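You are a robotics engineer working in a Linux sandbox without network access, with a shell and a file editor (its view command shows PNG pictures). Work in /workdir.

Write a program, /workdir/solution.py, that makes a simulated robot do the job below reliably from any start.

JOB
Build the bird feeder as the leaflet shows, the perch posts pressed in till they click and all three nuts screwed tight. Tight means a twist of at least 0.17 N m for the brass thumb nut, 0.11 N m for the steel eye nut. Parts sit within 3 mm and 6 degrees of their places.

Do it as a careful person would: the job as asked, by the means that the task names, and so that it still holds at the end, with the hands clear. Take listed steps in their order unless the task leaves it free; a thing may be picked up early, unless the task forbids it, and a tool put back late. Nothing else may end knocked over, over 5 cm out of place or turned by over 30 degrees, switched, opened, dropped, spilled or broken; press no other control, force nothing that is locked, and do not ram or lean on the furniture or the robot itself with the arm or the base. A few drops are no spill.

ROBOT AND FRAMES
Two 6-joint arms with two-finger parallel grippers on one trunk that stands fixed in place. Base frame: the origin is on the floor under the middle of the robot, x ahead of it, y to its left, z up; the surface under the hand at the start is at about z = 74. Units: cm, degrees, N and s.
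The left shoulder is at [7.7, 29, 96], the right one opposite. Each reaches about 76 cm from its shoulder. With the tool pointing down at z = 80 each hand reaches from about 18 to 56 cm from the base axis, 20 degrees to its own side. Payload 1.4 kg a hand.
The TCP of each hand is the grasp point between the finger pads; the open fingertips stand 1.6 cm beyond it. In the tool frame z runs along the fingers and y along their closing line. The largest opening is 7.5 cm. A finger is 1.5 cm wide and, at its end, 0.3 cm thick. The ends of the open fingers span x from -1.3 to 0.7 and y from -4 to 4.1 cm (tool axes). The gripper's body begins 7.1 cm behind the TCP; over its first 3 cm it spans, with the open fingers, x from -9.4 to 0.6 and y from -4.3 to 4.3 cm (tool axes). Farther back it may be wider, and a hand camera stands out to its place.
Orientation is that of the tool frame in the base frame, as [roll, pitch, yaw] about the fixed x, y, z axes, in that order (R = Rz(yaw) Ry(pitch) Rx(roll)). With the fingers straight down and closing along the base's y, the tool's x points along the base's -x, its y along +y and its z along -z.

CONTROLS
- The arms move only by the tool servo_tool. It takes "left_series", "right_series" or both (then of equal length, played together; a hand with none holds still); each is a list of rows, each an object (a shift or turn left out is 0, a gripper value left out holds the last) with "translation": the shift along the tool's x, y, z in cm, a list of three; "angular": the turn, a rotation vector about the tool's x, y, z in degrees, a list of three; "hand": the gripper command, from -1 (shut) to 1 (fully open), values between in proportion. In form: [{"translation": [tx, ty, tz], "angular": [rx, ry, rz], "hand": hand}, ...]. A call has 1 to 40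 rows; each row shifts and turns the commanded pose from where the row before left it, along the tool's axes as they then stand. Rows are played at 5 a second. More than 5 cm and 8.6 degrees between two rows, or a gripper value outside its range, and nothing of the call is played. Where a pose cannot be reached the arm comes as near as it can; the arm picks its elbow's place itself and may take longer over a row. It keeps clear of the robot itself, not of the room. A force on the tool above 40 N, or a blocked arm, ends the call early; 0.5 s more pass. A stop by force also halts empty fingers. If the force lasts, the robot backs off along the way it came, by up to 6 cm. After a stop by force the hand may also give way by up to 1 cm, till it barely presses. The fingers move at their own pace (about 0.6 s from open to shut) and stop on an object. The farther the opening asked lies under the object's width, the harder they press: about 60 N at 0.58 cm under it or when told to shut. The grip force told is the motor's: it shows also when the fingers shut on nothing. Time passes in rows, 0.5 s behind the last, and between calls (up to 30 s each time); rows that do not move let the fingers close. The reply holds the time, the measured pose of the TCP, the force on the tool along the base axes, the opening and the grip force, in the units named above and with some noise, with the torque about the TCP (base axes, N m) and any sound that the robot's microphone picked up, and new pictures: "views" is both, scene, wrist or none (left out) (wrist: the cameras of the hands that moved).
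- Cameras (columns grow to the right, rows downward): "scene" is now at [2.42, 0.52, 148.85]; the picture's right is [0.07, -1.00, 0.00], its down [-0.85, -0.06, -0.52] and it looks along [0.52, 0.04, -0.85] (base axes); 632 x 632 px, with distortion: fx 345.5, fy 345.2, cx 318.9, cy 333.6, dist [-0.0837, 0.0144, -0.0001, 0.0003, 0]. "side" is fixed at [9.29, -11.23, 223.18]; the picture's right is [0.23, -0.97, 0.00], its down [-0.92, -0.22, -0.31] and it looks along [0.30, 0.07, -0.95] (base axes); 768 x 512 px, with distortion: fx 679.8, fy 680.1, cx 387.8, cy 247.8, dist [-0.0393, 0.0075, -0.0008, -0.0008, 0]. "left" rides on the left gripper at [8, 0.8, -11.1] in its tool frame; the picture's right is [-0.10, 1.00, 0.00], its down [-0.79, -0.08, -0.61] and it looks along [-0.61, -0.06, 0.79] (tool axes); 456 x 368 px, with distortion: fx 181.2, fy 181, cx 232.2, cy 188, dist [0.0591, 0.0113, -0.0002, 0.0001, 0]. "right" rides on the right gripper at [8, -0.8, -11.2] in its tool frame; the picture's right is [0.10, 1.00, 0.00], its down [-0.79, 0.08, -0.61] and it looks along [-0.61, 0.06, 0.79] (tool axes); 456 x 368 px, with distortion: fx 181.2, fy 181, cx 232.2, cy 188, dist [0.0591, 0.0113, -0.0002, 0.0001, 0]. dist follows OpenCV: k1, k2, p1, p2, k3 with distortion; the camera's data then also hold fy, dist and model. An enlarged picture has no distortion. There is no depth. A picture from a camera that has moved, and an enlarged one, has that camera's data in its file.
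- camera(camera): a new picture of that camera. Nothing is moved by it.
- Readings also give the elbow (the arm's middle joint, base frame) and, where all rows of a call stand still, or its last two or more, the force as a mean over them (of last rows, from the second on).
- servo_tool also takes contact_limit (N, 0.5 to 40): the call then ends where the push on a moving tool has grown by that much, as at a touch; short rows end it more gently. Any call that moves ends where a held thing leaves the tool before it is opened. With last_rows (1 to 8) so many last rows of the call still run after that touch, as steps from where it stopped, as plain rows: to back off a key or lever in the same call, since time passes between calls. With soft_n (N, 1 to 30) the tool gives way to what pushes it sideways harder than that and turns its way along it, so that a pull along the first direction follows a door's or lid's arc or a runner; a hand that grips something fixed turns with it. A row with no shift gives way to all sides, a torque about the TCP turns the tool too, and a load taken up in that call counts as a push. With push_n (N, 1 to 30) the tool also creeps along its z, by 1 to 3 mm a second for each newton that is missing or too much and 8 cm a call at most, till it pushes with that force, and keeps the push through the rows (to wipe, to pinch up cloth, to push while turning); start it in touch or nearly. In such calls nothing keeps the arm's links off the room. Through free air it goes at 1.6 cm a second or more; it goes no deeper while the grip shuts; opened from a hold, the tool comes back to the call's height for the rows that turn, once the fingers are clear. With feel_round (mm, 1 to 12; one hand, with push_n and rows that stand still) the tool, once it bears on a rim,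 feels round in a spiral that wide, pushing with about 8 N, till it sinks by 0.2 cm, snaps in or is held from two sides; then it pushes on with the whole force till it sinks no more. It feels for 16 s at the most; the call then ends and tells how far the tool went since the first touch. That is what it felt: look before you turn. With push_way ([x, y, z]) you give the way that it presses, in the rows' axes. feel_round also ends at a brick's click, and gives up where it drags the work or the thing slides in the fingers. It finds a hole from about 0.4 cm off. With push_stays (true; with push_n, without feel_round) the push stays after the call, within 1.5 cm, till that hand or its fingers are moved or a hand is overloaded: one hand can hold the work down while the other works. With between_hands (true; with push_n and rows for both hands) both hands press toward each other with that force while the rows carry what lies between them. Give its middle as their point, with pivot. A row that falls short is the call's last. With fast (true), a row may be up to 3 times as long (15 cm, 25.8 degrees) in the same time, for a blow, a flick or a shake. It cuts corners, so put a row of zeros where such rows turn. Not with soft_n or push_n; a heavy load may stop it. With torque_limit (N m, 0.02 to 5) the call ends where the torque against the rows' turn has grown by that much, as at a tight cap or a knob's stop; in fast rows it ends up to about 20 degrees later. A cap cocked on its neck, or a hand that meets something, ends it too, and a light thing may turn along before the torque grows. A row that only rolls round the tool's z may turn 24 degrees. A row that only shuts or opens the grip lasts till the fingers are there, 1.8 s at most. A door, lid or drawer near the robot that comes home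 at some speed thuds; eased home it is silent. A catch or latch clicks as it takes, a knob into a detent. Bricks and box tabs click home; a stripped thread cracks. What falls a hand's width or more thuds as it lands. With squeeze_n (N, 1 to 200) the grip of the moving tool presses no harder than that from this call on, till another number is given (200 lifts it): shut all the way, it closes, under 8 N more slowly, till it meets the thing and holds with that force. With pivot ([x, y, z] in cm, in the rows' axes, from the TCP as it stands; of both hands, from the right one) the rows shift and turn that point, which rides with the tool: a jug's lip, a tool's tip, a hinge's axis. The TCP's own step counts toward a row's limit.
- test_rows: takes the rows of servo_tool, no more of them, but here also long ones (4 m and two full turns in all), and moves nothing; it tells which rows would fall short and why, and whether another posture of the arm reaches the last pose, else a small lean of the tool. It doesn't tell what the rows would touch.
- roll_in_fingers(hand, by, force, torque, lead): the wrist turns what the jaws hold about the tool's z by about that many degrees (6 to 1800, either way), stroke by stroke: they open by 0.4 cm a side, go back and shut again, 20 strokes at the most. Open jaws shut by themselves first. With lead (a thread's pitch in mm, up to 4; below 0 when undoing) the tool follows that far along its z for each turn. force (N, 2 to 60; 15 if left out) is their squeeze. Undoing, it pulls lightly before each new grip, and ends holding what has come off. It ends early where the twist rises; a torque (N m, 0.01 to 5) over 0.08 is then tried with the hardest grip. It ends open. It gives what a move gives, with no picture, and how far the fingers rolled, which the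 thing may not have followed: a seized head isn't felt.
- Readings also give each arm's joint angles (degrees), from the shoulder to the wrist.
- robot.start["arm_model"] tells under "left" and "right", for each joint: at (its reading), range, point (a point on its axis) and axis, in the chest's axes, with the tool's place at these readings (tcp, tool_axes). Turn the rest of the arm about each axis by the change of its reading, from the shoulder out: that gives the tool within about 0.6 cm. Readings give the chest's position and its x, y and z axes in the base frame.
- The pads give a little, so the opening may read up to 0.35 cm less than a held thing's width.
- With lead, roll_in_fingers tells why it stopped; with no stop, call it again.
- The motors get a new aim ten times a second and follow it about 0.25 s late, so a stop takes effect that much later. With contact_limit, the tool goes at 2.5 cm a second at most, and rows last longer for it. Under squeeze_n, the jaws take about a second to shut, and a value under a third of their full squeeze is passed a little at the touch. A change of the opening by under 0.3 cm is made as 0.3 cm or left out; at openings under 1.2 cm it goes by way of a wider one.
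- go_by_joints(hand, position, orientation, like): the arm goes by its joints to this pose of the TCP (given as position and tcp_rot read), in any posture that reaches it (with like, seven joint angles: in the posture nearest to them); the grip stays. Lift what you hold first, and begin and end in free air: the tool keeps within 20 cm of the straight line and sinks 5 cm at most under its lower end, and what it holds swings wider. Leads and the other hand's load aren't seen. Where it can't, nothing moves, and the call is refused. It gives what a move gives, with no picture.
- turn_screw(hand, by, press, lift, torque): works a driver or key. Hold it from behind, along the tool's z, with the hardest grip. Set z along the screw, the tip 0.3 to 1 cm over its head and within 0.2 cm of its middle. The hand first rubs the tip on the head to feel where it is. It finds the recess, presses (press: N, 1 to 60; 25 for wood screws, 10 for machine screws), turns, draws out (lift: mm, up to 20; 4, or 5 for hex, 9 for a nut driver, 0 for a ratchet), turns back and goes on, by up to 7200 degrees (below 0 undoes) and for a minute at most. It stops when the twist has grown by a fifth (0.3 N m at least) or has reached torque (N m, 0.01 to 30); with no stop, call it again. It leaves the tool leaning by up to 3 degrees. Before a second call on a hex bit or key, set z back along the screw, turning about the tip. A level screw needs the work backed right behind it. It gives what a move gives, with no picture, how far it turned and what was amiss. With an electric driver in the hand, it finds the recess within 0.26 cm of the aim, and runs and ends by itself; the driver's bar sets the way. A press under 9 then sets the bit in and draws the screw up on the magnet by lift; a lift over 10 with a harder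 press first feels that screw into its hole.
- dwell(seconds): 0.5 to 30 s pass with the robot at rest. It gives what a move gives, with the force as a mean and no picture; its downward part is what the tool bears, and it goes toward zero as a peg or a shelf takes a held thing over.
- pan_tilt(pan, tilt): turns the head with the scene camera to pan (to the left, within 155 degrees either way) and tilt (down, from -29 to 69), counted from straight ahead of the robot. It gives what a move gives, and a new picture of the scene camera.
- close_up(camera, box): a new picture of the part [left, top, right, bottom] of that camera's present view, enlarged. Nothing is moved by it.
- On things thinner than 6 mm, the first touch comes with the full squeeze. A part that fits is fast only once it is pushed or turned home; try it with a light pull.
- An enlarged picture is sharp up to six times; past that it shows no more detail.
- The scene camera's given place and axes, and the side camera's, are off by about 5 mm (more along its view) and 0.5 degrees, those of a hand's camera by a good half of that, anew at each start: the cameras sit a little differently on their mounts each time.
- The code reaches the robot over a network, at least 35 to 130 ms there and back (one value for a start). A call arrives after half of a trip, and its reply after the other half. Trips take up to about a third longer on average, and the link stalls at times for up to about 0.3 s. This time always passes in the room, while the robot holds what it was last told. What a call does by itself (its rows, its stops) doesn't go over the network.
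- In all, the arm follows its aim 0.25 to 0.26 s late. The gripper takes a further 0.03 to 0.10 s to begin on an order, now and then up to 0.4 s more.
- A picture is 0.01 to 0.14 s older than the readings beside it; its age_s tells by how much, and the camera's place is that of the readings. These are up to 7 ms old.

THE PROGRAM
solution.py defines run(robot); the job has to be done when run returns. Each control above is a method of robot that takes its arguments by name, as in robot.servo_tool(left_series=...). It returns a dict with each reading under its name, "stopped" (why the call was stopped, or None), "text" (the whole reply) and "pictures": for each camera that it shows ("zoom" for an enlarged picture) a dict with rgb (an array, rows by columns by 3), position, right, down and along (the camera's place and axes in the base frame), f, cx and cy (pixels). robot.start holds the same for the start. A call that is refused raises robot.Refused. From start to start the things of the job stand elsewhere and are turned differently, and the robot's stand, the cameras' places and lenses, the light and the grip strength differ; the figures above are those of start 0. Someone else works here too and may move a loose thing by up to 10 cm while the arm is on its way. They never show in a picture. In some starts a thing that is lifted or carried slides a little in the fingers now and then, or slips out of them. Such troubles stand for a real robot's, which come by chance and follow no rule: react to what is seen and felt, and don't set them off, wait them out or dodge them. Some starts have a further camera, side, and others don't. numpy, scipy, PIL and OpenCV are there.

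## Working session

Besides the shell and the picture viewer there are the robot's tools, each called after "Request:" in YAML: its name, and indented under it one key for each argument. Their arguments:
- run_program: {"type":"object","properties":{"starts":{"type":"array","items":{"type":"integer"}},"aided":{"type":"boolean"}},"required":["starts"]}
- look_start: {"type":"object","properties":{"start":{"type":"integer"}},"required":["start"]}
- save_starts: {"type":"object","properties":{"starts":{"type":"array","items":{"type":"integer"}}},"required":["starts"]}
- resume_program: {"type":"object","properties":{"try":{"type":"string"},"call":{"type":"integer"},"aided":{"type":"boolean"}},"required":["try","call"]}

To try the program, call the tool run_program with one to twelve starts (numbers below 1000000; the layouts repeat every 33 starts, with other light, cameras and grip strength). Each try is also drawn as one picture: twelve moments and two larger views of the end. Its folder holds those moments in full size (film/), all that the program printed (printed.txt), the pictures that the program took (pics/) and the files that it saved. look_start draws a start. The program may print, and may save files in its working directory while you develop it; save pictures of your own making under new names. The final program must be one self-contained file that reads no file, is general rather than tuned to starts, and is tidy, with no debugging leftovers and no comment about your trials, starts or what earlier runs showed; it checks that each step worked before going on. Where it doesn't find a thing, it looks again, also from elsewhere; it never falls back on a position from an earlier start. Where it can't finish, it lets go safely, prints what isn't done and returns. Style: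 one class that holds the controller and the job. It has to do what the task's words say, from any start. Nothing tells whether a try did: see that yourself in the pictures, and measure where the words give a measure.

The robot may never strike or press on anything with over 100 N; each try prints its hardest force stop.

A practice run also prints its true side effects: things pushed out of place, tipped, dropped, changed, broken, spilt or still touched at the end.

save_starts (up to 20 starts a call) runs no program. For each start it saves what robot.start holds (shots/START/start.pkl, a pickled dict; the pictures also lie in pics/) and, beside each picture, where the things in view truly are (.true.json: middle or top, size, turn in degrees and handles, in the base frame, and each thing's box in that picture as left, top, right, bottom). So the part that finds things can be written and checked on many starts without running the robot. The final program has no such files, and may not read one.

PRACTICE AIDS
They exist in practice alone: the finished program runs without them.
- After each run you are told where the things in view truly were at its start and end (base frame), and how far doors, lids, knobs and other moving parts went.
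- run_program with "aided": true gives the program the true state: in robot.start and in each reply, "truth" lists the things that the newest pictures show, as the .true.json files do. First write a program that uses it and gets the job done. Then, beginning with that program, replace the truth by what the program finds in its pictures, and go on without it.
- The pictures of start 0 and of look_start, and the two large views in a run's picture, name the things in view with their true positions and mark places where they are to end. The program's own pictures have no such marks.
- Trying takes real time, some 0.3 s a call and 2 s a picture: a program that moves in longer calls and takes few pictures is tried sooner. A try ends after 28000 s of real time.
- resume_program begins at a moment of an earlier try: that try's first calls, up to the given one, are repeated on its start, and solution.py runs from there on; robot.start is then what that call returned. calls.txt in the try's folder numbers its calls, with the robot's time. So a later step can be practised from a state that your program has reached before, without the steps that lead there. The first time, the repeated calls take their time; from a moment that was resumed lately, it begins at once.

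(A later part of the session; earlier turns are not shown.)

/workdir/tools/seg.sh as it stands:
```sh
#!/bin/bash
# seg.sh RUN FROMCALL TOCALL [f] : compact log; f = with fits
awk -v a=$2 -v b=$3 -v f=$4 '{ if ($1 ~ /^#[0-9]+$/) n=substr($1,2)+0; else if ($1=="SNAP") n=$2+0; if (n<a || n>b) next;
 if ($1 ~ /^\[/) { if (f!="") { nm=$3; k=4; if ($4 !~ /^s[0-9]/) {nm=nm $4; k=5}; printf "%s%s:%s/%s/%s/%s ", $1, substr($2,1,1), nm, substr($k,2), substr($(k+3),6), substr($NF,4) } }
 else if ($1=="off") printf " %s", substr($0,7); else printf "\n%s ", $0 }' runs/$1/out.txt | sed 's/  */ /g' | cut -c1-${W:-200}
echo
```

View /workdir/tmp/a.jpg

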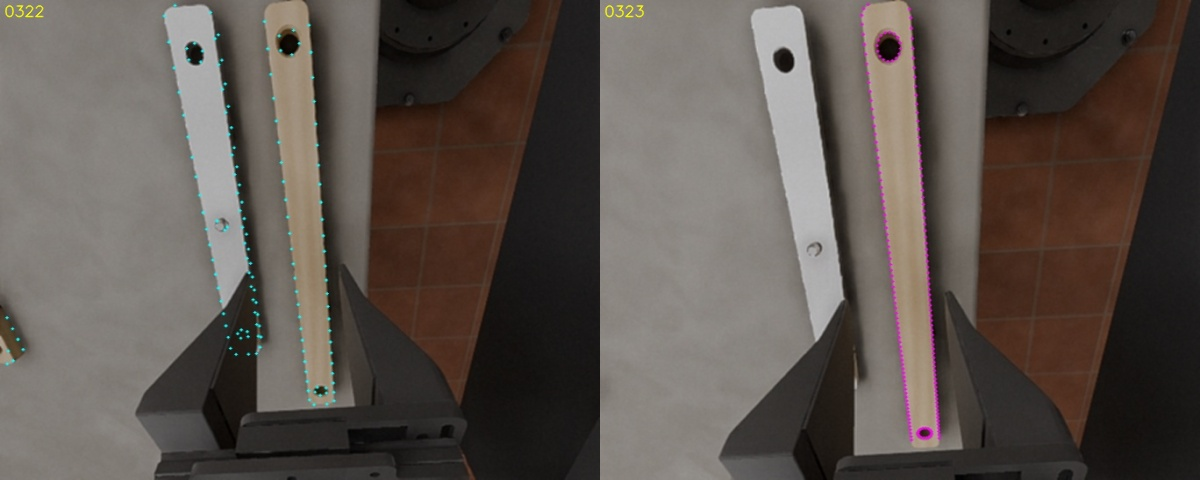

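```bash
cd /workdir && awk '$1>=430 && $1<=546 || $1 !~ /^[0-9]/' runs/041_start53/moves.txt | awk '/^[0-9]/{keep=($0 ~ / l p\[/)} keep' | cut -c1-190 | tail -22; grep -v "^[0-9]" runs/041_start5*/moves.txt | sed 's/.*moves.txt: *//' | sed 's/[0-9.]\+/N/g' | cut -c1-150 | sort | uniq -c | sort -rn | head -20
```

```text
513 639.5 (2.0) servo_tool {} rows[1] l p[48.12, -10.47, 79.54] F[1.9, -1.9, -0.2] M[-0.03, 0.02, -0.01] w1.44 f54.0
514 640.3 (1.9) servo_tool {} rows[1] l p[48.14, -10.53, 79.79] F[2.9, -1.3, -0.3] M[-0.05, 0.03, -0.02] w1.44 f54.4
515 641.1 (1.6) servo_tool {} rows[1] l p[48.24, -10.42, 79.84] F[-3.1, 2.4, 1.3] M[-0.03, 0.01, -0.01] w1.44 f53.4
516 642.9 (2.8) servo_tool {} rows[6] l p[48.17, -10.63, 79.35] F[2.4, -1.9, 2.0] M[0.01, 0.02, 0.0] w1.44 f54.3
517 644.1 (2.0) servo_tool {} rows[3] l p[48.27, -10.68, 78.85] F[-3.1, 1.2, 0.3] M[-0.05, 0.0, 0.03] w1.44 f53.7
520 645.6 (1.9) servo_tool {} rows[1] l p[48.11, -10.54, 78.52] F[2.6, -1.5, -1.4] M[-0.02, 0.02, 0.01] w1.94 f0.2
521 647.4 (2.5) servo_tool {} rows[5] l p[48.02, -10.49, 82.59] F[4.4, -1.9, -1.3] M[-0.02, 0.03, 0.02] w1.94 f0.1
524 654.6 (6.5) servo_tool {} rows[28] l p[-5.02, 50.56, 85.28] F[0.2, 0.2, 0.9] M[0.03, -0.03, 0.0] w1.94 f0.0
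543 686.1 (2.6) servo_tool {} rows[13] l p[24.56, 34.76, 79.46] F[0.0, 0.7, 1.1] M[0.0, 0.01, -0.01] w4.13 f0.0
546 687.7 (1.0) servo_tool {} rows[2] l p[24.57, 34.64, 75.72] F[1.0, 2.0, 4.1] M[0.04, 0.15, -0.07] w4.13 f0.0
    stopped in row 2 (left hand): the force on the tool passed its limit at 40 N (the readings are from after the stop); the commanded pose is now the measured one
    stopped in row 5 (right hand): the held thing left the tool; the commanded pose is now the measured one
    stopped in row 3 (right hand): the force on the tool changed by as much as was asked; the commanded pose now lies on the row's line, as far along as the tool got
    stopped in row 4 (right hand): the force on the tool changed by as much as was asked; the commanded pose now lies on the row's line, as far along as the tool got
    stopped in row 3 (right hand): the force on the tool changed by as much as was asked; the commanded pose now lies on the row's line, as far along as the tool got
    stopped in row 4 (right hand): the force on the tool changed by as much as was asked; the commanded pose now lies on the row's line, as far along as the tool got
    stopped in row 3 (right hand): the force on the tool changed by as much as was asked; the commanded pose now lies on the row's line, as far along as the tool got
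    stopped in row 4 (right hand): the force on the tool changed by as much as was asked; the commanded pose now lies on the row's line, as far along as the tool got
    stopped in row 4 (right hand): the force on the tool changed by as much as was asked; the commanded pose now lies on the row's line, as far along as the tool got
    stopped in row 3 (right hand): the force on the tool changed by as much as was asked; the commanded pose now lies on the row's line, as far along as the tool got
    stopped in row 4 (right hand): the force on the tool changed by as much as was asked; the commanded pose now lies on the row's line, as far along as the tool got
    stopped in row 4 (right hand): the force on the tool changed by as much as was asked; the commanded pose now lies on the row's line, as far along as the tool got
     24 heard: snap
     19 stopped in row N (right hand): the torque grew by the amount asked; the commanded pose is now the measured one
     16 stopped in row N (left hand): the torque grew by the amount asked; the commanded pose is now the measured one
     10 stopped in row N (right hand): the force on the tool changed by as much as was asked; the commanded pose now lies on the row's line, as far along as t
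      5 left hand out of reach, approached as far as the arm can: row N (row N: joint N at its end (N is at the shoulder); short by N cm and N degrees)
      3 stopped in row N (right hand): the held thing left the tool; the commanded pose is now the measured one
      3 stopped in row N (left hand): the force on the tool passed its limit at N N (the readings are from after the stop); the commanded pose is now the meas
      3 stopped in row N (left hand): the arm was blocked; the commanded pose is now the measured one
      1 stopped (left hand): the force on the tool passed its limit at N N (the readings are from after the stop); the commanded pose is now the measured one
```

```bash
cd /workdir && awk '/^[0-9]/{n=$1} n>=440 && n<=524' runs/041_start53/moves.txt | cut -c1-200 | awk '/^[0-9]/{keep=($0 ~ / l p\[/)} keep' | cut -d' ' -f1,4- | sed 's/ M\[[^]]*\]//' | head -50;  W=300 tools/seg.sh 041_start53 478 524 | cut -c1-200 | head -20
```

```text
479 servo_tool {} rows[18] l p[32.79, 17.24, 82.1] F[-0.7, -0.1, -0.1] w3.84 f0.0
482 servo_tool {} rows[2] l p[33.05, 17.31, 77.94] F[1.1, -0.5, 0.8] w3.84 f0.1
484 servo_tool {} rows[6] l p[32.99, 17.37, 76.29] F[0.1, 0.9, 2.4] w3.84 f0.2
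486 servo_tool {'squeeze_n': 50} rows[1] l p[32.95, 17.42, 76.26] F[0.0, -0.9, -0.8] w1.44 f54.2
487 servo_tool {} rows[5] l p[33.05, 17.51, 80.27] F[-0.5, 0.3, 0.1] w1.44 f54.2
490 servo_tool {} rows[19] l p[47.69, -10.33, 82.95] F[-0.2, 0.2, -0.8] w1.44 f53.7
494 servo_tool {} rows[3] l p[49.01, -11.16, 81.45] F[1.0, 3.0, 5.9] w1.44 f54.2
497 servo_tool {} rows[1] l p[48.25, -10.58, 79.77] F[1.7, -1.1, -0.3] w1.44 f54.3
498 servo_tool {} rows[1] l p[48.25, -10.48, 79.75] F[3.4, -1.7, -0.5] w1.44 f54.0
499 servo_tool {} rows[1] l p[48.38, -10.54, 79.97] F[-1.0, 0.9, 0.5] w1.44 f53.9
500 servo_tool {} rows[22] l p[48.41, -10.84, 79.46] F[3.0, -1.2, 1.9] w1.44 f53.9
501 servo_tool {} rows[4] l p[48.42, -10.87, 79.32] F[2.3, 0.8, 4.0] w1.44 f53.8
502 servo_tool {} rows[2] l p[48.48, -10.76, 79.46] F[4.3, -0.6, 1.0] w1.44 f54.2
505 servo_tool {} rows[1] l p[48.28, -10.6, 79.44] F[3.3, -0.2, -1.2] w1.44 f54.2
506 servo_tool {} rows[1] l p[48.28, -10.5, 79.73] F[4.1, -1.7, -2.0] w1.44 f54.4
507 servo_tool {} rows[1] l p[48.23, -10.5, 79.62] F[2.7, -0.5, -1.0] w1.44 f53.9
508 servo_tool {} rows[22] l p[48.27, -10.61, 79.47] F[4.6, -1.0, 2.1] w1.44 f53.7
509 servo_tool {} rows[4] l p[48.29, -10.67, 79.32] F[-4.1, 2.5, 4.3] w1.44 f54.2
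510 servo_tool {} rows[2] l p[48.29, -10.66, 79.49] F[3.5, -2.0, -1.6] w1.44 f54.3
513 servo_tool {} rows[1] l p[48.12, -10.47, 79.54] F[1.9, -1.9, -0.2] w1.44 f54.0
514 servo_tool {} rows[1] l p[48.14, -10.53, 79.79] F[2.9, -1.3, -0.3] w1.44 f54.4
515 servo_tool {} rows[1] l p[48.24, -10.42, 79.84] F[-3.1, 2.4, 1.3] w1.44 f53.4
516 servo_tool {} rows[6] l p[48.17, -10.63, 79.35] F[2.4, -1.9, 2.0] w1.44 f54.3
517 servo_tool {} rows[3] l p[48.27, -10.68, 78.85] F[-3.1, 1.2, 0.3] w1.44 f53.7
520 servo_tool {} rows[1] l p[48.11, -10.54, 78.52] F[2.6, -1.5, -1.4] w1.94 f0.2
521 servo_tool {} rows[5] l p[48.02, -10.49, 82.59] F[4.4, -1.9, -1.3] w1.94 f0.1
524 servo_tool {} rows[28] l p[-5.02, 50.56, 85.28] F[0.2, 0.2, 0.9] w1.94 f0.0

#485 607s before closing [ 0.1 -0.03 0.08 0. 0. 0. ] [0.1, 0.9, 2.4] 
#486 608s closed 1.44 1.59 
#488 610s in hand [-0.04 -0. -0.01 0.1 0.78 0.04] 
#489 610s carry post 4 zmax 83 off [0.05 0.04 1.15] off [0.44 0.06 0.64] off [0.49 0.08 0.5 ]
#501 626s probed 0.23 [2.3, 0.8, 4.0] [0.03, 0.06, -0.02] off [-0.02 -0.05 0.8 ] off [0.17 0. 0.65] off [0.28 0.02 0.5 ]
#509 637s probed 0.23 [-4.1, 2.5, 4.3] [-0.02, 0.03, 0.0] off [-0.06 0.07 0.98] off [ 0.18 -0.02 0.5 ] off [ 0.26 0.09 -0.01]
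#517 644s probed 0.74 [-3.1, 1.2, 0.3] [-0.05, 0.0, 0.03] off [ 0.12 0.14 -0.01] off [ 0.15 0.06 -0.1 ]
#523 647s left at [True] True 
SNAP 523 ('install', ('post',)) t=647 wall 1179 cpu 93 {'servo_tool': 787, 'pan_tilt': 2, 'close_up': 293} 
```

```bash
cd /workdir; ls; wc -l src/*.py
```

```text
dev
pics
runs
shots
solution.py
src
src_old_ctx4
start0
tmp
tools
   193 src/00_head.py
   275 src/10_shapes.py
   166 src/15_gripper.py
   171 src/20_fit.py
   103 src/25_find.py
   116 src/27_grips.py
   332 src/30_class.py
   252 src/35_search.py
    91 src/37_watch.py
   108 src/40_plan.py
   288 src/45_choose.py
   257 src/50_move.py
   310 src/55_fit_in.py
   246 src/60_room.py
   143 src/70_job.py
  3051 total
```

```bash
cd /workdir; cat src/50_move.py
```

```text
    # ------------------------------------------------------------ travelling

    def go(self, hand, goal, opening=None):
        """Takes an arm through free air to some joint readings; with a load it goes low and slowly."""
        self.anchor(hand)
        name = self.held(hand)
        load = None if name is None else apply(self.value[name], self.shape(name)['points'])
        skip = [n for n in self.things if name and name in (n, self.parent[n])]
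        trip = hand, self.angles[hand], goal, max(self.width[hand], opening or 0), self.obstacles(skip, OTHER[hand]), load
        passing = name and self.low_route(*trip)
        self.note('route', name, passing)
        for margin in (2.8, 2.2, 1.6, 1.2, 0.8):
            passing = passing or self.route(*trip, margin)
        if not passing:
            raise Trouble(f'the {hand} arm finds no free way')
        self.insist(self.play({hand: self.joint_way(hand, passing, 2.6 if name else 4.7)}, opening))

    def anchor(self, hand):
        """Rows count from the commanded pose, which a stop shifts unseen; a move by joints sets it anew."""
        if hand in self.adrift:
            self.adrift.discard(hand)
            T = self.reading[hand]
            with contextlib.suppress(Trouble):
                self.call('go_by_joints', hand=hand, position=T[:3, 3].tolist(), like=self.reply[hand + '_joint angles'],
                          orientation=Rotation.from_matrix(T[:3, :3]).as_euler('xyz', degrees=True).tolist())
                self.command[hand] = T

    def insist(self, trouble):
        if trouble:
            raise Trouble(trouble)

    def travel(self, hand, T, opening=None):
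        goal = self.angles_for(hand, T)
        if joint_room(goal) < 0:
            raise Trouble(f'the {hand} arm cannot reach a pose')
        self.go(hand, goal, opening)

    def park(self, hand):
        if np.abs(self.angles[hand] - PARK).max() > 3:
            self.go(hand, PARK)

    def hover(self, hand, T, heights, opening=None):
        """Travels to the first of some heights above a pose that is within reach."""
        height = next((z for z in heights if joint_room(self.angles_for(hand, raised(T, z))) > 2), heights[-1])
        self.travel(hand, raised(T, height), opening)

    def grip(self, hand, opening, force=None):
        """Opens or shuts the fingers with the arm at rest."""
        self.play({hand: [self.command[hand]]}, opening, **({} if force is None else dict(squeeze_n=force)))

    def nudge(self, hand, T, length=2.0, gain=1.0, **options):
        """Moves the tool toward the true pose T by adding a share of what is missing to the present command."""
        aim = self.command[hand] @ step(gain * delta(self.reading[hand], self.commanded(hand, T)))
        return self.play({hand: straight(self.command[hand], aim, length, 5)}, **options)

    def slide(self, hand, way, length, **options):
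        """Shifts the tool by a vector of the room, in rows of some length."""
        return self.nudge(hand, shift(*way) @ self.pose(hand), length, **options)

    def lift(self, hand, height=4.0):
        """Raises the tool by some height, or as much of it as the arm can."""
        for z in np.linspace(height, 0.5, 12):
            q = self.angles_for(hand, shift(0, 0, z) @ self.pose(hand))
            if np.all((q > JOINT_LOW) & (q < JOINT_HIGH)) and q[2] > min(STRETCHED, self.angles[hand][2]):
                stopped = self.slide(hand, z * UP, 1.0)
                return self.insist(stopped != OUT_OF_REACH and stopped)

    def home_in(self, hand, goal, tolerance, tries=4):
        """Nudges the tool to the true pose goal() until it is near enough."""
        for _ in range(tries):
            far, turned = apart(self.pose(hand), goal())
            if far + 0.05 * turned < tolerance:
                break
            self.insist(self.nudge(hand, goal(), gain=0.7))

    # ------------------------------------------------------------ handling parts

    def make_sure(self, hand, name, planned):
        """Checks that a thing that a hand is about to take is still near the pose that was planned with."""
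        seen = [self.inspect(hand, name)]
        if not seen[0]:
            seen.append(self.inspect('scene', name))
        if False in seen and True not in seen:
            if name not in self.seat and name not in HOLLOW and not self.carrier(name):
                self.forget(name)
            raise Trouble(f'{name} is not where it was')
        middle = self.shape(name)['middle']
        if np.linalg.norm(apply(self.pose(name), middle) - apply(planned, middle)) > 1.5:
            raise Trouble(f'{name} has been moved')

    def close_on(self, move):
        """Brings the open fingers round a thing, by sight, and shuts them."""
        hand, name, width, planned = move['hand'], move['name'], move['width'], self.pose(move['name'])

        def tool(height=0.0):
            return raised(self.pose(name) @ move['reach'], height)

        if not self.carrier(name):
            self.park(OTHER[hand])
        wider = np.minimum(move['opening'] + np.array([1.2, 0.5, 0]) * (name not in HOLLOW), 7.5)
        fingers, body = self.clearances(hand, np.array([tool()] * 3), wider, self.obstacles((), OTHER[hand]))
        self.hover(hand, tool(), (6, 5, 4), wider[np.argmax((fingers > fingers[2] - 0.02) & (body > min(body[2], 1.5) - 0.02))])
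        self.look_around(hand)
        self.make_sure(hand, name, planned)
        self.insist(self.glide(hand, tool(1.8)))
        self.make_sure(hand, name, planned)
        self.home_in(hand, lambda: tool(1.8), 0.22, 2)
        back = (tool(1) - tool())[:3, 3]
        free = back @ self.reply[hand + '_force']
        self.insist(self.slide(hand, tool(0.08)[:3, 3] - self.pose(hand)[:3, 3], 0.3))
        self.inspect(hand, name)
        for _ in range(2):
            if back @ self.reply[hand + '_force'] > free + 5:
                self.insist(self.slide(hand, 0.25 * back, 0.3))
                break
            self.home_in(hand, tool, 0.18, 1)
        self.note('before closing', np.round(delta(self.pose(hand), tool()), 2), self.reply[hand + '_force'])
        for left in (2, 1, 0):
            self.grip(hand, 0, SQUEEZE.get(kind(name), 45))
            self.note('closed', self.width[hand], width)
            if self.width[hand] < width + 0.1 or not left:
                break
            self.grip(hand, self.width[hand] + 0.6)
        if self.width[hand] < 0.55 * width - 0.1:
            raise Trouble(f'the fingers missed {name}')
        self.pinch[hand] = self.width[hand]

    def pick(self, move):
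        """Takes a part from where it lies, or out of the other hand."""
        hand, name, giver = move['hand'], move['name'], self.carrier(move['name'])
        self.close_on(move)
        self.take_hold(hand, name, move['grasp'], apart(move['grasp'], move['reach'])[1], -0.45 < self.width[hand] - move['width'] < 0.1)
        if giver:
            self.grip(giver, max(self.width[giver] + 0.8, 1.25))
            self.insist(self.glide(giver, self.pose(giver) @ shift(0, 0, -4), 1.0))
            self.park(giver)
        else:
            self.lift_out(hand)
        if self.inspect(hand, name) is False and not self.inspect('scene', name):
            raise Trouble(f'{name} sits badly in the fingers')
        self.note('in hand', np.round(delta(move['grasp'], inv(self.value[name])) * [1, 1, 1, 57, 57, 57], 2))

    def hand_over(self, giver):
        """Passes a part to the other hand, which takes it as the feeder needs it."""
        name = self.held(giver)
        move = self.best_relay(name, giver, inv(self.value[name]), self.width[giver])
        if not move:
            raise Trouble(f'{name} sits badly in the fingers')
        self.note('relay', round(move['cost'], 1), move['width'], move['meeting'][:3, 2:].T, move['grasp'][:3, 2:].T)
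        self.travel(giver, move['meeting'])
        self.inspect(giver, name)
        self.pick(move)

    def lift_out(self, hand):
        """Raises a hand, so far that what it holds comes clear of any rod or groove.  What holds fast there is left."""
        name, height = self.held(hand), 4.0
        for place in self.free_places(name) if name and kind(name) in PLACES else ():
            off, rise = (inv(self.pose('floor')) @ self.pose(name) - place)[:3, 3], PLACES[kind(name)].rises[0]
            if np.hypot(*off[:2]) < 2 and -1 < off[2] < rise + 1.5:
                height = max(height, rise + 1.5 - off[2])
                if self.holds_fast(hand):
                    self.leave_in(hand, place)
                    self.lift(hand)
                    raise Trouble(f'{name} holds fast')
        self.lift(hand, height)

    def holds_fast(self, hand):
        """Tries with a light pull whether what a hand holds is fast."""
        start, low = self.command[hand], self.pose(hand)[2, 3]
        for _ in range(6):
            self.slide(hand, 0.25 * UP, 0.13)
            self.note('pulled', round(self.pose(hand)[2, 3] - low, 2), self.reply[hand + '_force'])
            if self.reply[hand + '_force'][2] < -6:
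                self.play({hand: straight(self.command[hand], start, 0.3)})
                return True
            if self.pose(hand)[2, 3] > low + 0.6:
                break
        return False

    def leave_in(self, hand, place):
        """Lets go of a part that holds fast at its place; a post or nut then only needs fastening."""
        name = self.held(hand)
        if kind(name) not in FASTENED:
            return self.let_go(hand, 'floor')
        height = np.clip(self.offsets(name, place)[1][0], 0, PLACES[kind(name)].rises[0] - 0.2)
        self.seat[name] = place = shift(*place[:3, 3]) @ turn(2, heading((inv(self.pose('floor')) @ self.pose(name))[:2, 0]))
        self.enter(name, shift(0, 0, height) @ self.followed(name, place), spread((0.04, 0.04, 0.1), (0.4, 0.4, 4)), 'floor')
        return self.grip(hand, WRENCH[kind(name)][0] if kind(name) in NUTS else 3.0)

    def take_hold(self, hand, name, grasp, slant, square):
        """Tells the filter that the fingers have shut on a thing, which centres and mostly squares it."""
        self.attach(name, hand)
        A, pitch = adjoint(grasp), (1 if kind(name) == 'thumb' else 5) + slant
        self.loosen(name, A @ spread((0.05 + slant / 60, 0.5, 0.04 + slant / 100), (5 + slant, pitch / 6, 8 + slant)) @ A.T)
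        across = [1, 3, 5]

        def linearise():
            held = self.value[name] @ grasp
            return (adjoint(inv(grasp)) @ self.rates(name, hand))[across], delta(held, np.eye(4))[across]

        self.update(*linearise(), (spread(0.03, 0.6) if square else spread(0.2, 20))[across][:, across], 3, linearise)

    def let_go(self, hand, parent):
        name = self.held(hand)
        self.grip(hand, max(self.width[hand] + 0.5, 1.25))
        self.attach(name, parent)
        self.loosen(name, spread((0.1, 0.1, 0.2), 1.5))

    def destination(self, hand, goal):
        """The best of a goal's poses for a part as it now sits in the fingers, or None."""
        name = self.held(hand)
        for height in (0.35, 0.1):
            higher = dict(goal, poses=shift(0, 0, height) @ goal['poses'])
            found = self.cheapest(np.zeros(1), [self.leaving(name, hand, inv(self.value[name])[None], np.array([self.width[hand]]), higher, True)])
            if found:
                return goal['poses'][found[2][0]]
        return None

    def lay(self, name, rest, near):
        """Tells the filter that a thing lies on the table as in the pose `rest`, close to another pose."""
        middle, R = self.shape(name)['middle'], near[:3, :3] @ rest[:3, :3].T
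        T = turn(2, heading((R[0, 0] + R[1, 1], R[1, 0] - R[0, 1]))) @ rest
        T[:2, 3] += (apply(near, middle) - apply(T, middle))[:2]
        self.enter(name, T, level_spread(T, middle, 0.4, 6))

    def put_down(self, hand, T):
        name = self.held(hand)

        def tool(height=0.0):
            return shift(0, 0, height) @ T @ inv(self.value[name])

        self.hover(hand, tool(), (4, 3, 2))
        self.look_around(hand)
        self.inspect(hand, name)
        self.insist(self.glide(hand, tool(0.5)))
        self.home_in(hand, lambda: tool(0.5), 0.25, 2)
        self.insist(self.slide(hand, (tool(-0.12)[2, 3] - self.pose(hand)[2, 3]) * UP, 0.15))
        self.note('put', np.round(delta(self.pose(name), T), 2), self.reply[hand + '_force'])
        self.let_go(hand, None)
        self.grip(hand, min(self.width[hand] + 0.7, 7.5))
        self.lay(name, T, self.pose(name))
        self.lift(hand)
        self.make_sure(hand, name, self.pose(name))

    def carry_out(self, move):
        self.pick(move)
        if move.get('relayed'):
            self.hand_over(move['hand'])
        self.deliver(move['name'], move['goal'])

    def deliver(self, name, goal):
        hand = self.carrier(name)
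        target = self.destination(hand, goal)
        if target is None:
            raise Trouble(f'{name} sits badly in the fingers')
        (self.fit_in if goal['fits'] else self.put_down)(hand, target)
```

```bash
cd /workdir; cat src/30_class.py
```

```text
PARK = np.array([-120.0, 0, 125, 50, 90, 0])
AREA = box((16, 92), (-58, 58), (TABLE, TABLE + 8))
THINGS = ['floor', 'leaflet', 'roof', 'end 1', 'rack', 'end 2', 'pane 1', 'pane 2', 'rail 1', 'rail 2', 'holder', 'wedge',
          'cup 1', 'cup 2', 'post 1', 'post 2', 'post 3', 'post 4', 'thumb 1', 'thumb 2', 'pan 1', 'pan 2', 'bar', 'eye']
SQUEEZE = dict(cup=15, pan=30, post=50, thumb=40, eye=40)
MATES = dict(rail='post', end='rod', pane='end', roof='rod', bar='rod', thumb='rod', eye='bar')
OUT_OF_REACH = 'out of reach'
DEAD_END, NO_WAY = 9, 20    # the costs of a move from which no way on is known, and of one that cannot be made
FASTENED = ('post',) + NUTS
STANDS = dict(end='rack', pane='rack', post='holder')
SLOTS = dict(end=[turn(2, a) @ shift(-10.6, 0, 0.6) for a in (0, 180)], pane=[shift(0, y, 0.6) for y in (2.8, -2.8)],
             post=[shift(x, 0, 0.6) for x in (-6.3, -2.1, 2.1, 6.3)])


class Trouble(Exception):
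    """A step did not work."""


class FeederBuilder:
    """The controller of the two arms and the job."""

    def __init__(self, robot):
        self.robot = robot
        self.rng = np.random.default_rng(0)
        self.reply = robot.start
        self.lens = dict(robot.start['pictures'])
        self.reading = {h: self.tool_reading(h) for h in SIDE}
        self.command = dict(self.reading)
        self.angles = {h: joint_angles(h, self.reading[h]) for h in SIDE}
        self.width = {h: self.reply[h + '_width'] for h in SIDE}
        self.mount = {h: inv(self.reading[h]) @ camera_pose(self.lens[h]) for h in SIDE}
        self.value, self.parent, self.index, self.cov = {}, {}, {}, np.zeros((0, 0))
        self.things, self.table_tone, self.table = [], {}, None
        self.seat, self.fast, self.home = {}, set(), {}    # fitted parts, fastened ones, stands' own places
        self.pinch, self.adrift, self.mirages, self.clicks, self.setbacks = {}, set(), [], 0, 0
        self.start_filter()

    def note(self, *words):
        """A hook for progress reports."""

    # ------------------------------------------------------------ the filter
    # Each entry is a pose relative to its parent (a thing, a hand or the room), except the joints'
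    # errors.  A hand's true pose is base * arm(readings + errors) * local, where `local` takes up
    # what the arm's model leaves unexplained near the present posture.

    def start_filter(self):
        self.enter('scene', camera_pose(self.lens['scene']), spread((0.5, 0.5, 0.9), 0.5))
        for h, s in SIDE.items():
            at_shoulder = adjoint(shift(6, 30 * s, 96))
            self.enter(h + ' base', np.eye(4), at_shoulder @ spread(1.5, 0.7) @ at_shoulder.T)
            self.enter(h + ' joints', np.array([0, 0, -1.0, 0, 0, 0, 0, 0, 0.3, 0.6, 0.9, 0]),
                       np.diag([0.7, 0.8, 1.2, 3.5, 2.5, 2.5, 0.01, 0.06, 0.2, 0.4, 0.8, 0.5]) ** 2)
            self.enter(h + ' local', np.eye(4), spread(0.1, 0.15))
            self.enter(h + ' eye', self.mount[h], spread(0.35, 0.3), h)
            now = self.angles[h]
            self.angles[h] = joint_angles(h, shift(35, 20 * s, 88) @ turn(1, 180))
            tool = self.pose(h)
            self.update(self.rates(h, None)[:3], delta(tool, links(h, self.angles[h])[-1])[:3], 0.7 ** 2 * np.eye(3))
            self.angles[h] = now

    def enter(self, name, value, cov, parent=None):
        """Sets an entry anew, with no tie to the others."""
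        if name not in self.index:
            self.index[name] = slice(len(self.cov), len(self.cov) + len(cov))
            self.cov = np.pad(self.cov, (0, len(cov)))
        i = self.index[name]
        self.cov[i, :] = self.cov[:, i] = 0
        self.cov[i, i] = cov
        self.value[name], self.parent[name] = value, parent

    def attach(self, name, parent):
        """From now on a thing moves with this parent."""
        change = np.eye(len(self.cov))
        change[self.index[name]] = self.rates(name, parent)
        self.cov = change @ self.cov @ change.T
        self.value[name], self.parent[name] = inv(self.pose(parent)) @ self.pose(name), parent

    def loosen(self, name, cov):
        self.cov[self.index[name], self.index[name]] += cov

    def joint_errors(self, hand, q):
        errors = self.value[hand + ' joints']
        return errors[:6] + errors[6:] * joint_loads(hand, links(hand, q))

    def pose(self, name):
        """The true pose of a thing, camera or hand in the room."""
        if name is None:
            return np.eye(4)
        if name in SIDE:
            return self.true_tool(name, self.angles[name])
        return self.pose(self.parent[name]) @ self.value[name]

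    def true_tool(self, hand, q):
        return self.value[hand + ' base'] @ links(hand, q + self.joint_errors(hand, q))[-1] @ self.value[hand + ' local']

    def angles_for(self, hand, T):
        """The joint readings at which the tool truly is at T (one pose, or many with the present sag)."""
        q = joint_angles(hand, inv(self.value[hand + ' base']) @ T @ inv(self.value[hand + ' local']))
        rough = q - self.joint_errors(hand, self.angles[hand])
        return q - self.joint_errors(hand, rough) if q.ndim == 1 else rough

    def twists(self, name):
        A = np.zeros((6, len(self.cov)))
        while name is not None and name not in SIDE:
            A[:, self.index[name]] = adjoint(self.pose(name))
            name = self.parent[name]
        if name is not None:
            q, base = self.angles[name], adjoint(self.value[name + ' base'])
            J = base @ joint_twists(name, links(name, q + self.joint_errors(name, q)))
            A[:, self.index[name + ' base']] = base
            A[:, self.index[name + ' joints']] = np.c_[J, J * joint_loads(name, links(name, q))]
            A[:, self.index[name + ' local']] = adjoint(self.pose(name))
        return A

    def rates(self, name, seen_from):
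        """How a thing's pose relative to another changes with the filter's entries."""
        return adjoint(inv(self.pose(name))) @ (self.twists(name) - self.twists(seen_from))

    def doubt(self, name, seen_from):
        A = self.rates(name, seen_from)
        return A @ self.cov @ A.T

    def update(self, A, miss, noise, rounds=1, relinearise=None):
        before, change = dict(self.value), np.zeros(len(self.cov))
        for k in range(rounds):
            if k:
                A, miss = relinearise()
            gain = np.linalg.solve(A @ self.cov @ A.T + noise, A @ self.cov).T
            change = gain @ (miss + A @ change)
            for name, i in self.index.items():
                self.value[name] = before[name] + change[i] if before[name].ndim == 1 else before[name] @ step(change[i])
        keep = np.eye(len(self.cov)) - gain @ A
        self.cov = keep @ self.cov @ keep.T + gain @ noise @ gain.T

    def measure(self, name, seen_from, T, noise):
        """Tells the filter that a thing's pose relative to another is T."""
        def linearise():
            return self.rates(name, seen_from), delta(inv(self.pose(seen_from)) @ self.pose(name), T)
        A, miss = linearise()
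        self.update(A, miss, noise, 3 if np.linalg.norm(miss[3:]) > DEG else 1, linearise)

    def tool_reading(self, hand):
        R = Rotation.from_euler('xyz', self.reply[hand + '_tcp_rot'], degrees=True).as_matrix()
        return frame(R, self.reply[hand + '_position'])

    def arm_is_at(self, hand, reading):
        """Takes in a new reading; the farther the arm went, the less its local error still holds."""
        q = joint_angles(hand, reading)
        if np.isnan(q).any():
            q = np.delete(self.reply[hand + '_joint angles'], 2)
        went = np.linalg.norm(q - self.angles[hand])
        self.reading[hand], self.angles[hand] = reading, q
        if went > 0.3:
            name, keep = hand + ' local', np.exp(-0.01 - went / 120 - (went / 60) ** 2)
            i = self.index[name]
            self.cov[i, :] *= keep
            self.cov[:, i] *= keep
            self.loosen(name, (1 - keep ** 2) * spread(0.1, 0.15))
            self.value[name] = step(keep * delta(np.eye(4), self.value[name]))

    # ------------------------------------------------------------ looking

    def eye(self, camera):
        return camera if camera == 'scene' else camera + ' eye'

    def shape(self, name):
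        return fingers_shape(self.width[name]) if name in SIDE else SHAPES[kind(name)]

    def zoom(self, camera, points, margin=1.0):
        """An enlarged picture of some points of the room, or None if they are out of view."""
        lens = self.lens[camera]
        size = np.array(lens['rgb'].shape[1::-1])
        P = apply(inv(self.pose(self.eye(camera))), points)
        P = P[P[:, 2] > 2]
        if not len(P):
            return None
        uv = pixels(lens, P)
        pad = margin * lens['f'] / P[:, 2].min()
        low, high = np.clip(uv.min(0) - pad, 0, size), np.clip(uv.max(0) + pad, 0, size)
        if (high - low).min() < 4:
            return None
        half = np.maximum((high - low) / 2, size / 12)
        middle = np.clip((low + high) / 2, half, size - half)
        corners = [int(round(v)) for v in np.r_[middle - half, middle + half]]
        picture = self.ask('close_up', camera=camera, box=corners)['pictures']['zoom']
        picture['camera'] = camera
        if camera in SIDE:
            self.arm_is_at(camera, camera_pose(picture) @ inv(self.mount[camera]))
        return picture

    def in_view(self, picture):
        """The things that may show in a picture, with their poses in its camera's frame."""
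        view, size = inv(self.pose(self.eye(picture['camera']))), np.array(picture['rgb'].shape[1::-1])
        poses = {n: view @ self.pose(n) for n in self.things}
        corners = {n: pixels(picture, apply(T, self.shape(n)['corners'])) for n, T in poses.items()}
        return {n: poses[n] for n, uv in corners.items() if (uv.max(0) > 0).all() and (uv.min(0) < size).all()}

    def screens(self, picture, *names):
        """The solids, in the camera's frame, that may hide some things in a picture."""
        camera = picture['camera']
        view = inv(self.pose(self.eye(camera)))
        solids = [moved_solids(T, self.shape(n)['solids'], 0.12 * (n in self.seat)) for n, T in self.in_view(picture).items() if n not in names]
        for h in SIDE:
            if h not in names:
                solids.append(moved_solids(view @ self.pose(h), gripper_solids(self.width[h]), 0.1 if h == camera else 0.5))
            if h != camera:
                solids.append(moved_solids(view, self.arm_solids(h)))
        return np.concatenate(solids + [moved_solids(view, PLATE_SOLID)])

    def arm_solids(self, hand):
        F = self.true_links(hand)
        return np.array([moved_solids(F[link], solid, 0.25) for link, _, solid in ARM_PIECES[hand]])

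    def true_links(self, hand):
        q = self.angles[hand]
        return [self.value[hand + ' base'] @ F for F in links(hand, q + self.joint_errors(hand, q))[:-1]] + [self.pose(hand)]

    def fit(self, picture, name, T=None, extra=0.0):
        """Fits a thing near where it is expected, or near the pose T; `extra` widens the search."""
        eye, shape = self.eye(picture['camera']), self.shape(name)
        if T is None:
            T, cov = self.pose(name), self.doubt(name, eye)
        else:
            A = adjoint(inv(T)) @ self.twists(eye)
            cov = A @ self.cov @ A.T
        T, cov, screens = inv(self.pose(eye)) @ T, 2 * cov + spread(0.03, 0.1) + extra, self.screens(picture, name)
        if kind(name) == 'pane' and self.parent.get(name) in SIDE and not self.edge_on(picture, name):
            tinted = fit_pose(glass_in(picture, self.table_tone[picture['camera']]), shape, T, cov, screens, self.rng)
            found = refine_pose(picture, shape, tinted['pose'], T, cov, screens, (2, 1))
            found['score'] = tinted['score'] * bool(found['score'])
        else:
            found = fit_pose(picture, shape, T, cov, screens, self.rng)
        found['moved'] = np.linalg.norm(apply(found['pose'], shape['middle']) - apply(T, shape['middle']))
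        found['colour'] = found['part'] = 0.0
        if found['score']:
            found['part'] = found['count'] / len(visible_edges(endless(picture), shape, found['pose'], NOTHING)[0])
            inside = sample(tones(picture), found['inside'][None])[0] - self.table_tone[picture['camera']]
            found['colour'] = likeness(inside, shape['colour']).mean() if shape['colour'] else 1.0
        return found

    def edge_on(self, picture, name):
        """Whether a picture shows a pane so narrow that it tells nothing about its place within its own plane."""
        return kind(name) == 'pane' and abs(unit((inv(self.pose(name)) @ self.pose(self.eye(picture['camera'])))[:3, 3] - 4 * UP)[1]) < 0.2

    def accept(self, picture, name, found, flaws=0.0):
        info, pull = found['info'].copy(), found['pull'].copy()
        if kind(name) in ROUND:
            info[5, :] = info[:, 5] = pull[5] = 0
        noise = np.linalg.inv(info + np.linalg.inv(spread(20, 90)))
        flaws += spread((0.5, 0.01, 0.5), (0.03, 5, 0.03)) if self.edge_on(picture, name) else spread(0.01, 0.03)
        self.measure(name, self.eye(picture['camera']), found['pose'] @ step(noise @ pull), noise + flaws)

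    # ------------------------------------------------------------ moving

    def ask(self, tool, **arguments):
        try:
            reply = getattr(self.robot, tool)(**arguments)
        except self.robot.Refused as refusal:
            raise Trouble(f'the robot refused a call: {refusal}') from refusal
        self.clicks += any(said.startswith('heard') and 'snap' in said for said in reply['text'].splitlines())
        return reply

    def call(self, tool, **arguments):
        self.reply = self.ask(tool, **arguments)
        for h in SIDE:
            if h + '_position' in self.reply:
                self.arm_is_at(h, self.tool_reading(h))
                self.width[h] = self.reply[h + '_width']
        return self.reply

    def play(self, ways, opening=None, **options):
        """Plays commanded poses, a list for each hand; gives why it stopped, or None."""
        count = max(len(way) for way in ways.values())
        for first in range(0, count, 40):
            series, lines = {}, {}
            for h, way in ways.items():
                lines[h] = [self.command[h]] + (list(way) + [way[-1]] * count)[first:min(first + 40, count)]
                series[h + '_series'] = rows(lines[h][0], lines[h][1:])
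                if opening is not None:
                    series[h + '_series'][0]['hand'] = float(np.clip(opening / 3.75 - 1, -1, 1))
            reply = self.call('servo_tool', **series, **options)
            trouble = reply['stopped'] or (OUT_OF_REACH in reply['text'] and OUT_OF_REACH)
            for h, line in lines.items():
                if not trouble:
                    self.command[h] = line[-1]
                elif 'lies on the row' in reply['text']:
                    self.command[h] = nearest_on(line, self.reading[h])
                else:
                    self.command[h] = self.reading[h]
            self.adrift.update(ways if trouble else ())
            for h in filter(self.held, ways):
                if 'left the tool' in str(trouble) or self.width[h] < min(0.4 * self.pinch[h], 0.5):
                    self.forget(self.held(h))
                    raise Trouble('a part slipped out of the fingers')
            if trouble:
                return trouble
        return None

    def held(self, hand):
        return next((n for n in self.things if self.parent[n] == hand), None)

    def carrier(self, name):
        """The hand that a thing moves with, or None."""
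        return name if name is None or name in SIDE else self.carrier(self.parent[name])

    def joint_way(self, hand, waypoints, length=4.7, angle=8.2):
        """Commanded poses through some sets of joint readings, as few as the rows' limits allow, slowing down at the end."""
        last, q = self.command[hand], joint_angles(hand, self.command[hand])
        q = self.angles[hand] if np.isnan(q).any() else q
        dense = []
        for goal in waypoints:
            dense += list(np.linspace(q, goal, 2 + int(3 * np.abs(goal - q).max()))[1:])
            q = goal
        poses, way, at = links(hand, np.array(dense))[-1], [], 0
        for k, (T, following) in enumerate(zip(poses[:-1], poses[1:])):
            turned = np.arccos(np.clip((np.sum(last[:3, :3] * following[:3, :3]) - 1) / 2, -1, 1)) / DEG
            if max(np.linalg.norm(following[:3, 3] - last[:3, 3]) / length, turned / angle, (k - at) / 30) > min(1, 0.2 + (len(poses) - k) / 50):
                way.append(T)
                last, at = T, k
        return way + [poses[-1]]

    def commanded(self, hand, T):
        q = self.angles_for(hand, T)
        if not q[2] > min(STRETCHED - 3, self.angles[hand][2] - 1):
            raise Trouble(f'the {hand} arm is too short for a pose')
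        return links(hand, q)[-1]

    def glide(self, hand, T, length=3.0, angle=6.0, **options):
        """Takes the tool straight to the true pose T."""
        return self.play({hand: straight(self.command[hand], self.commanded(hand, T), length, angle)}, **options)
```

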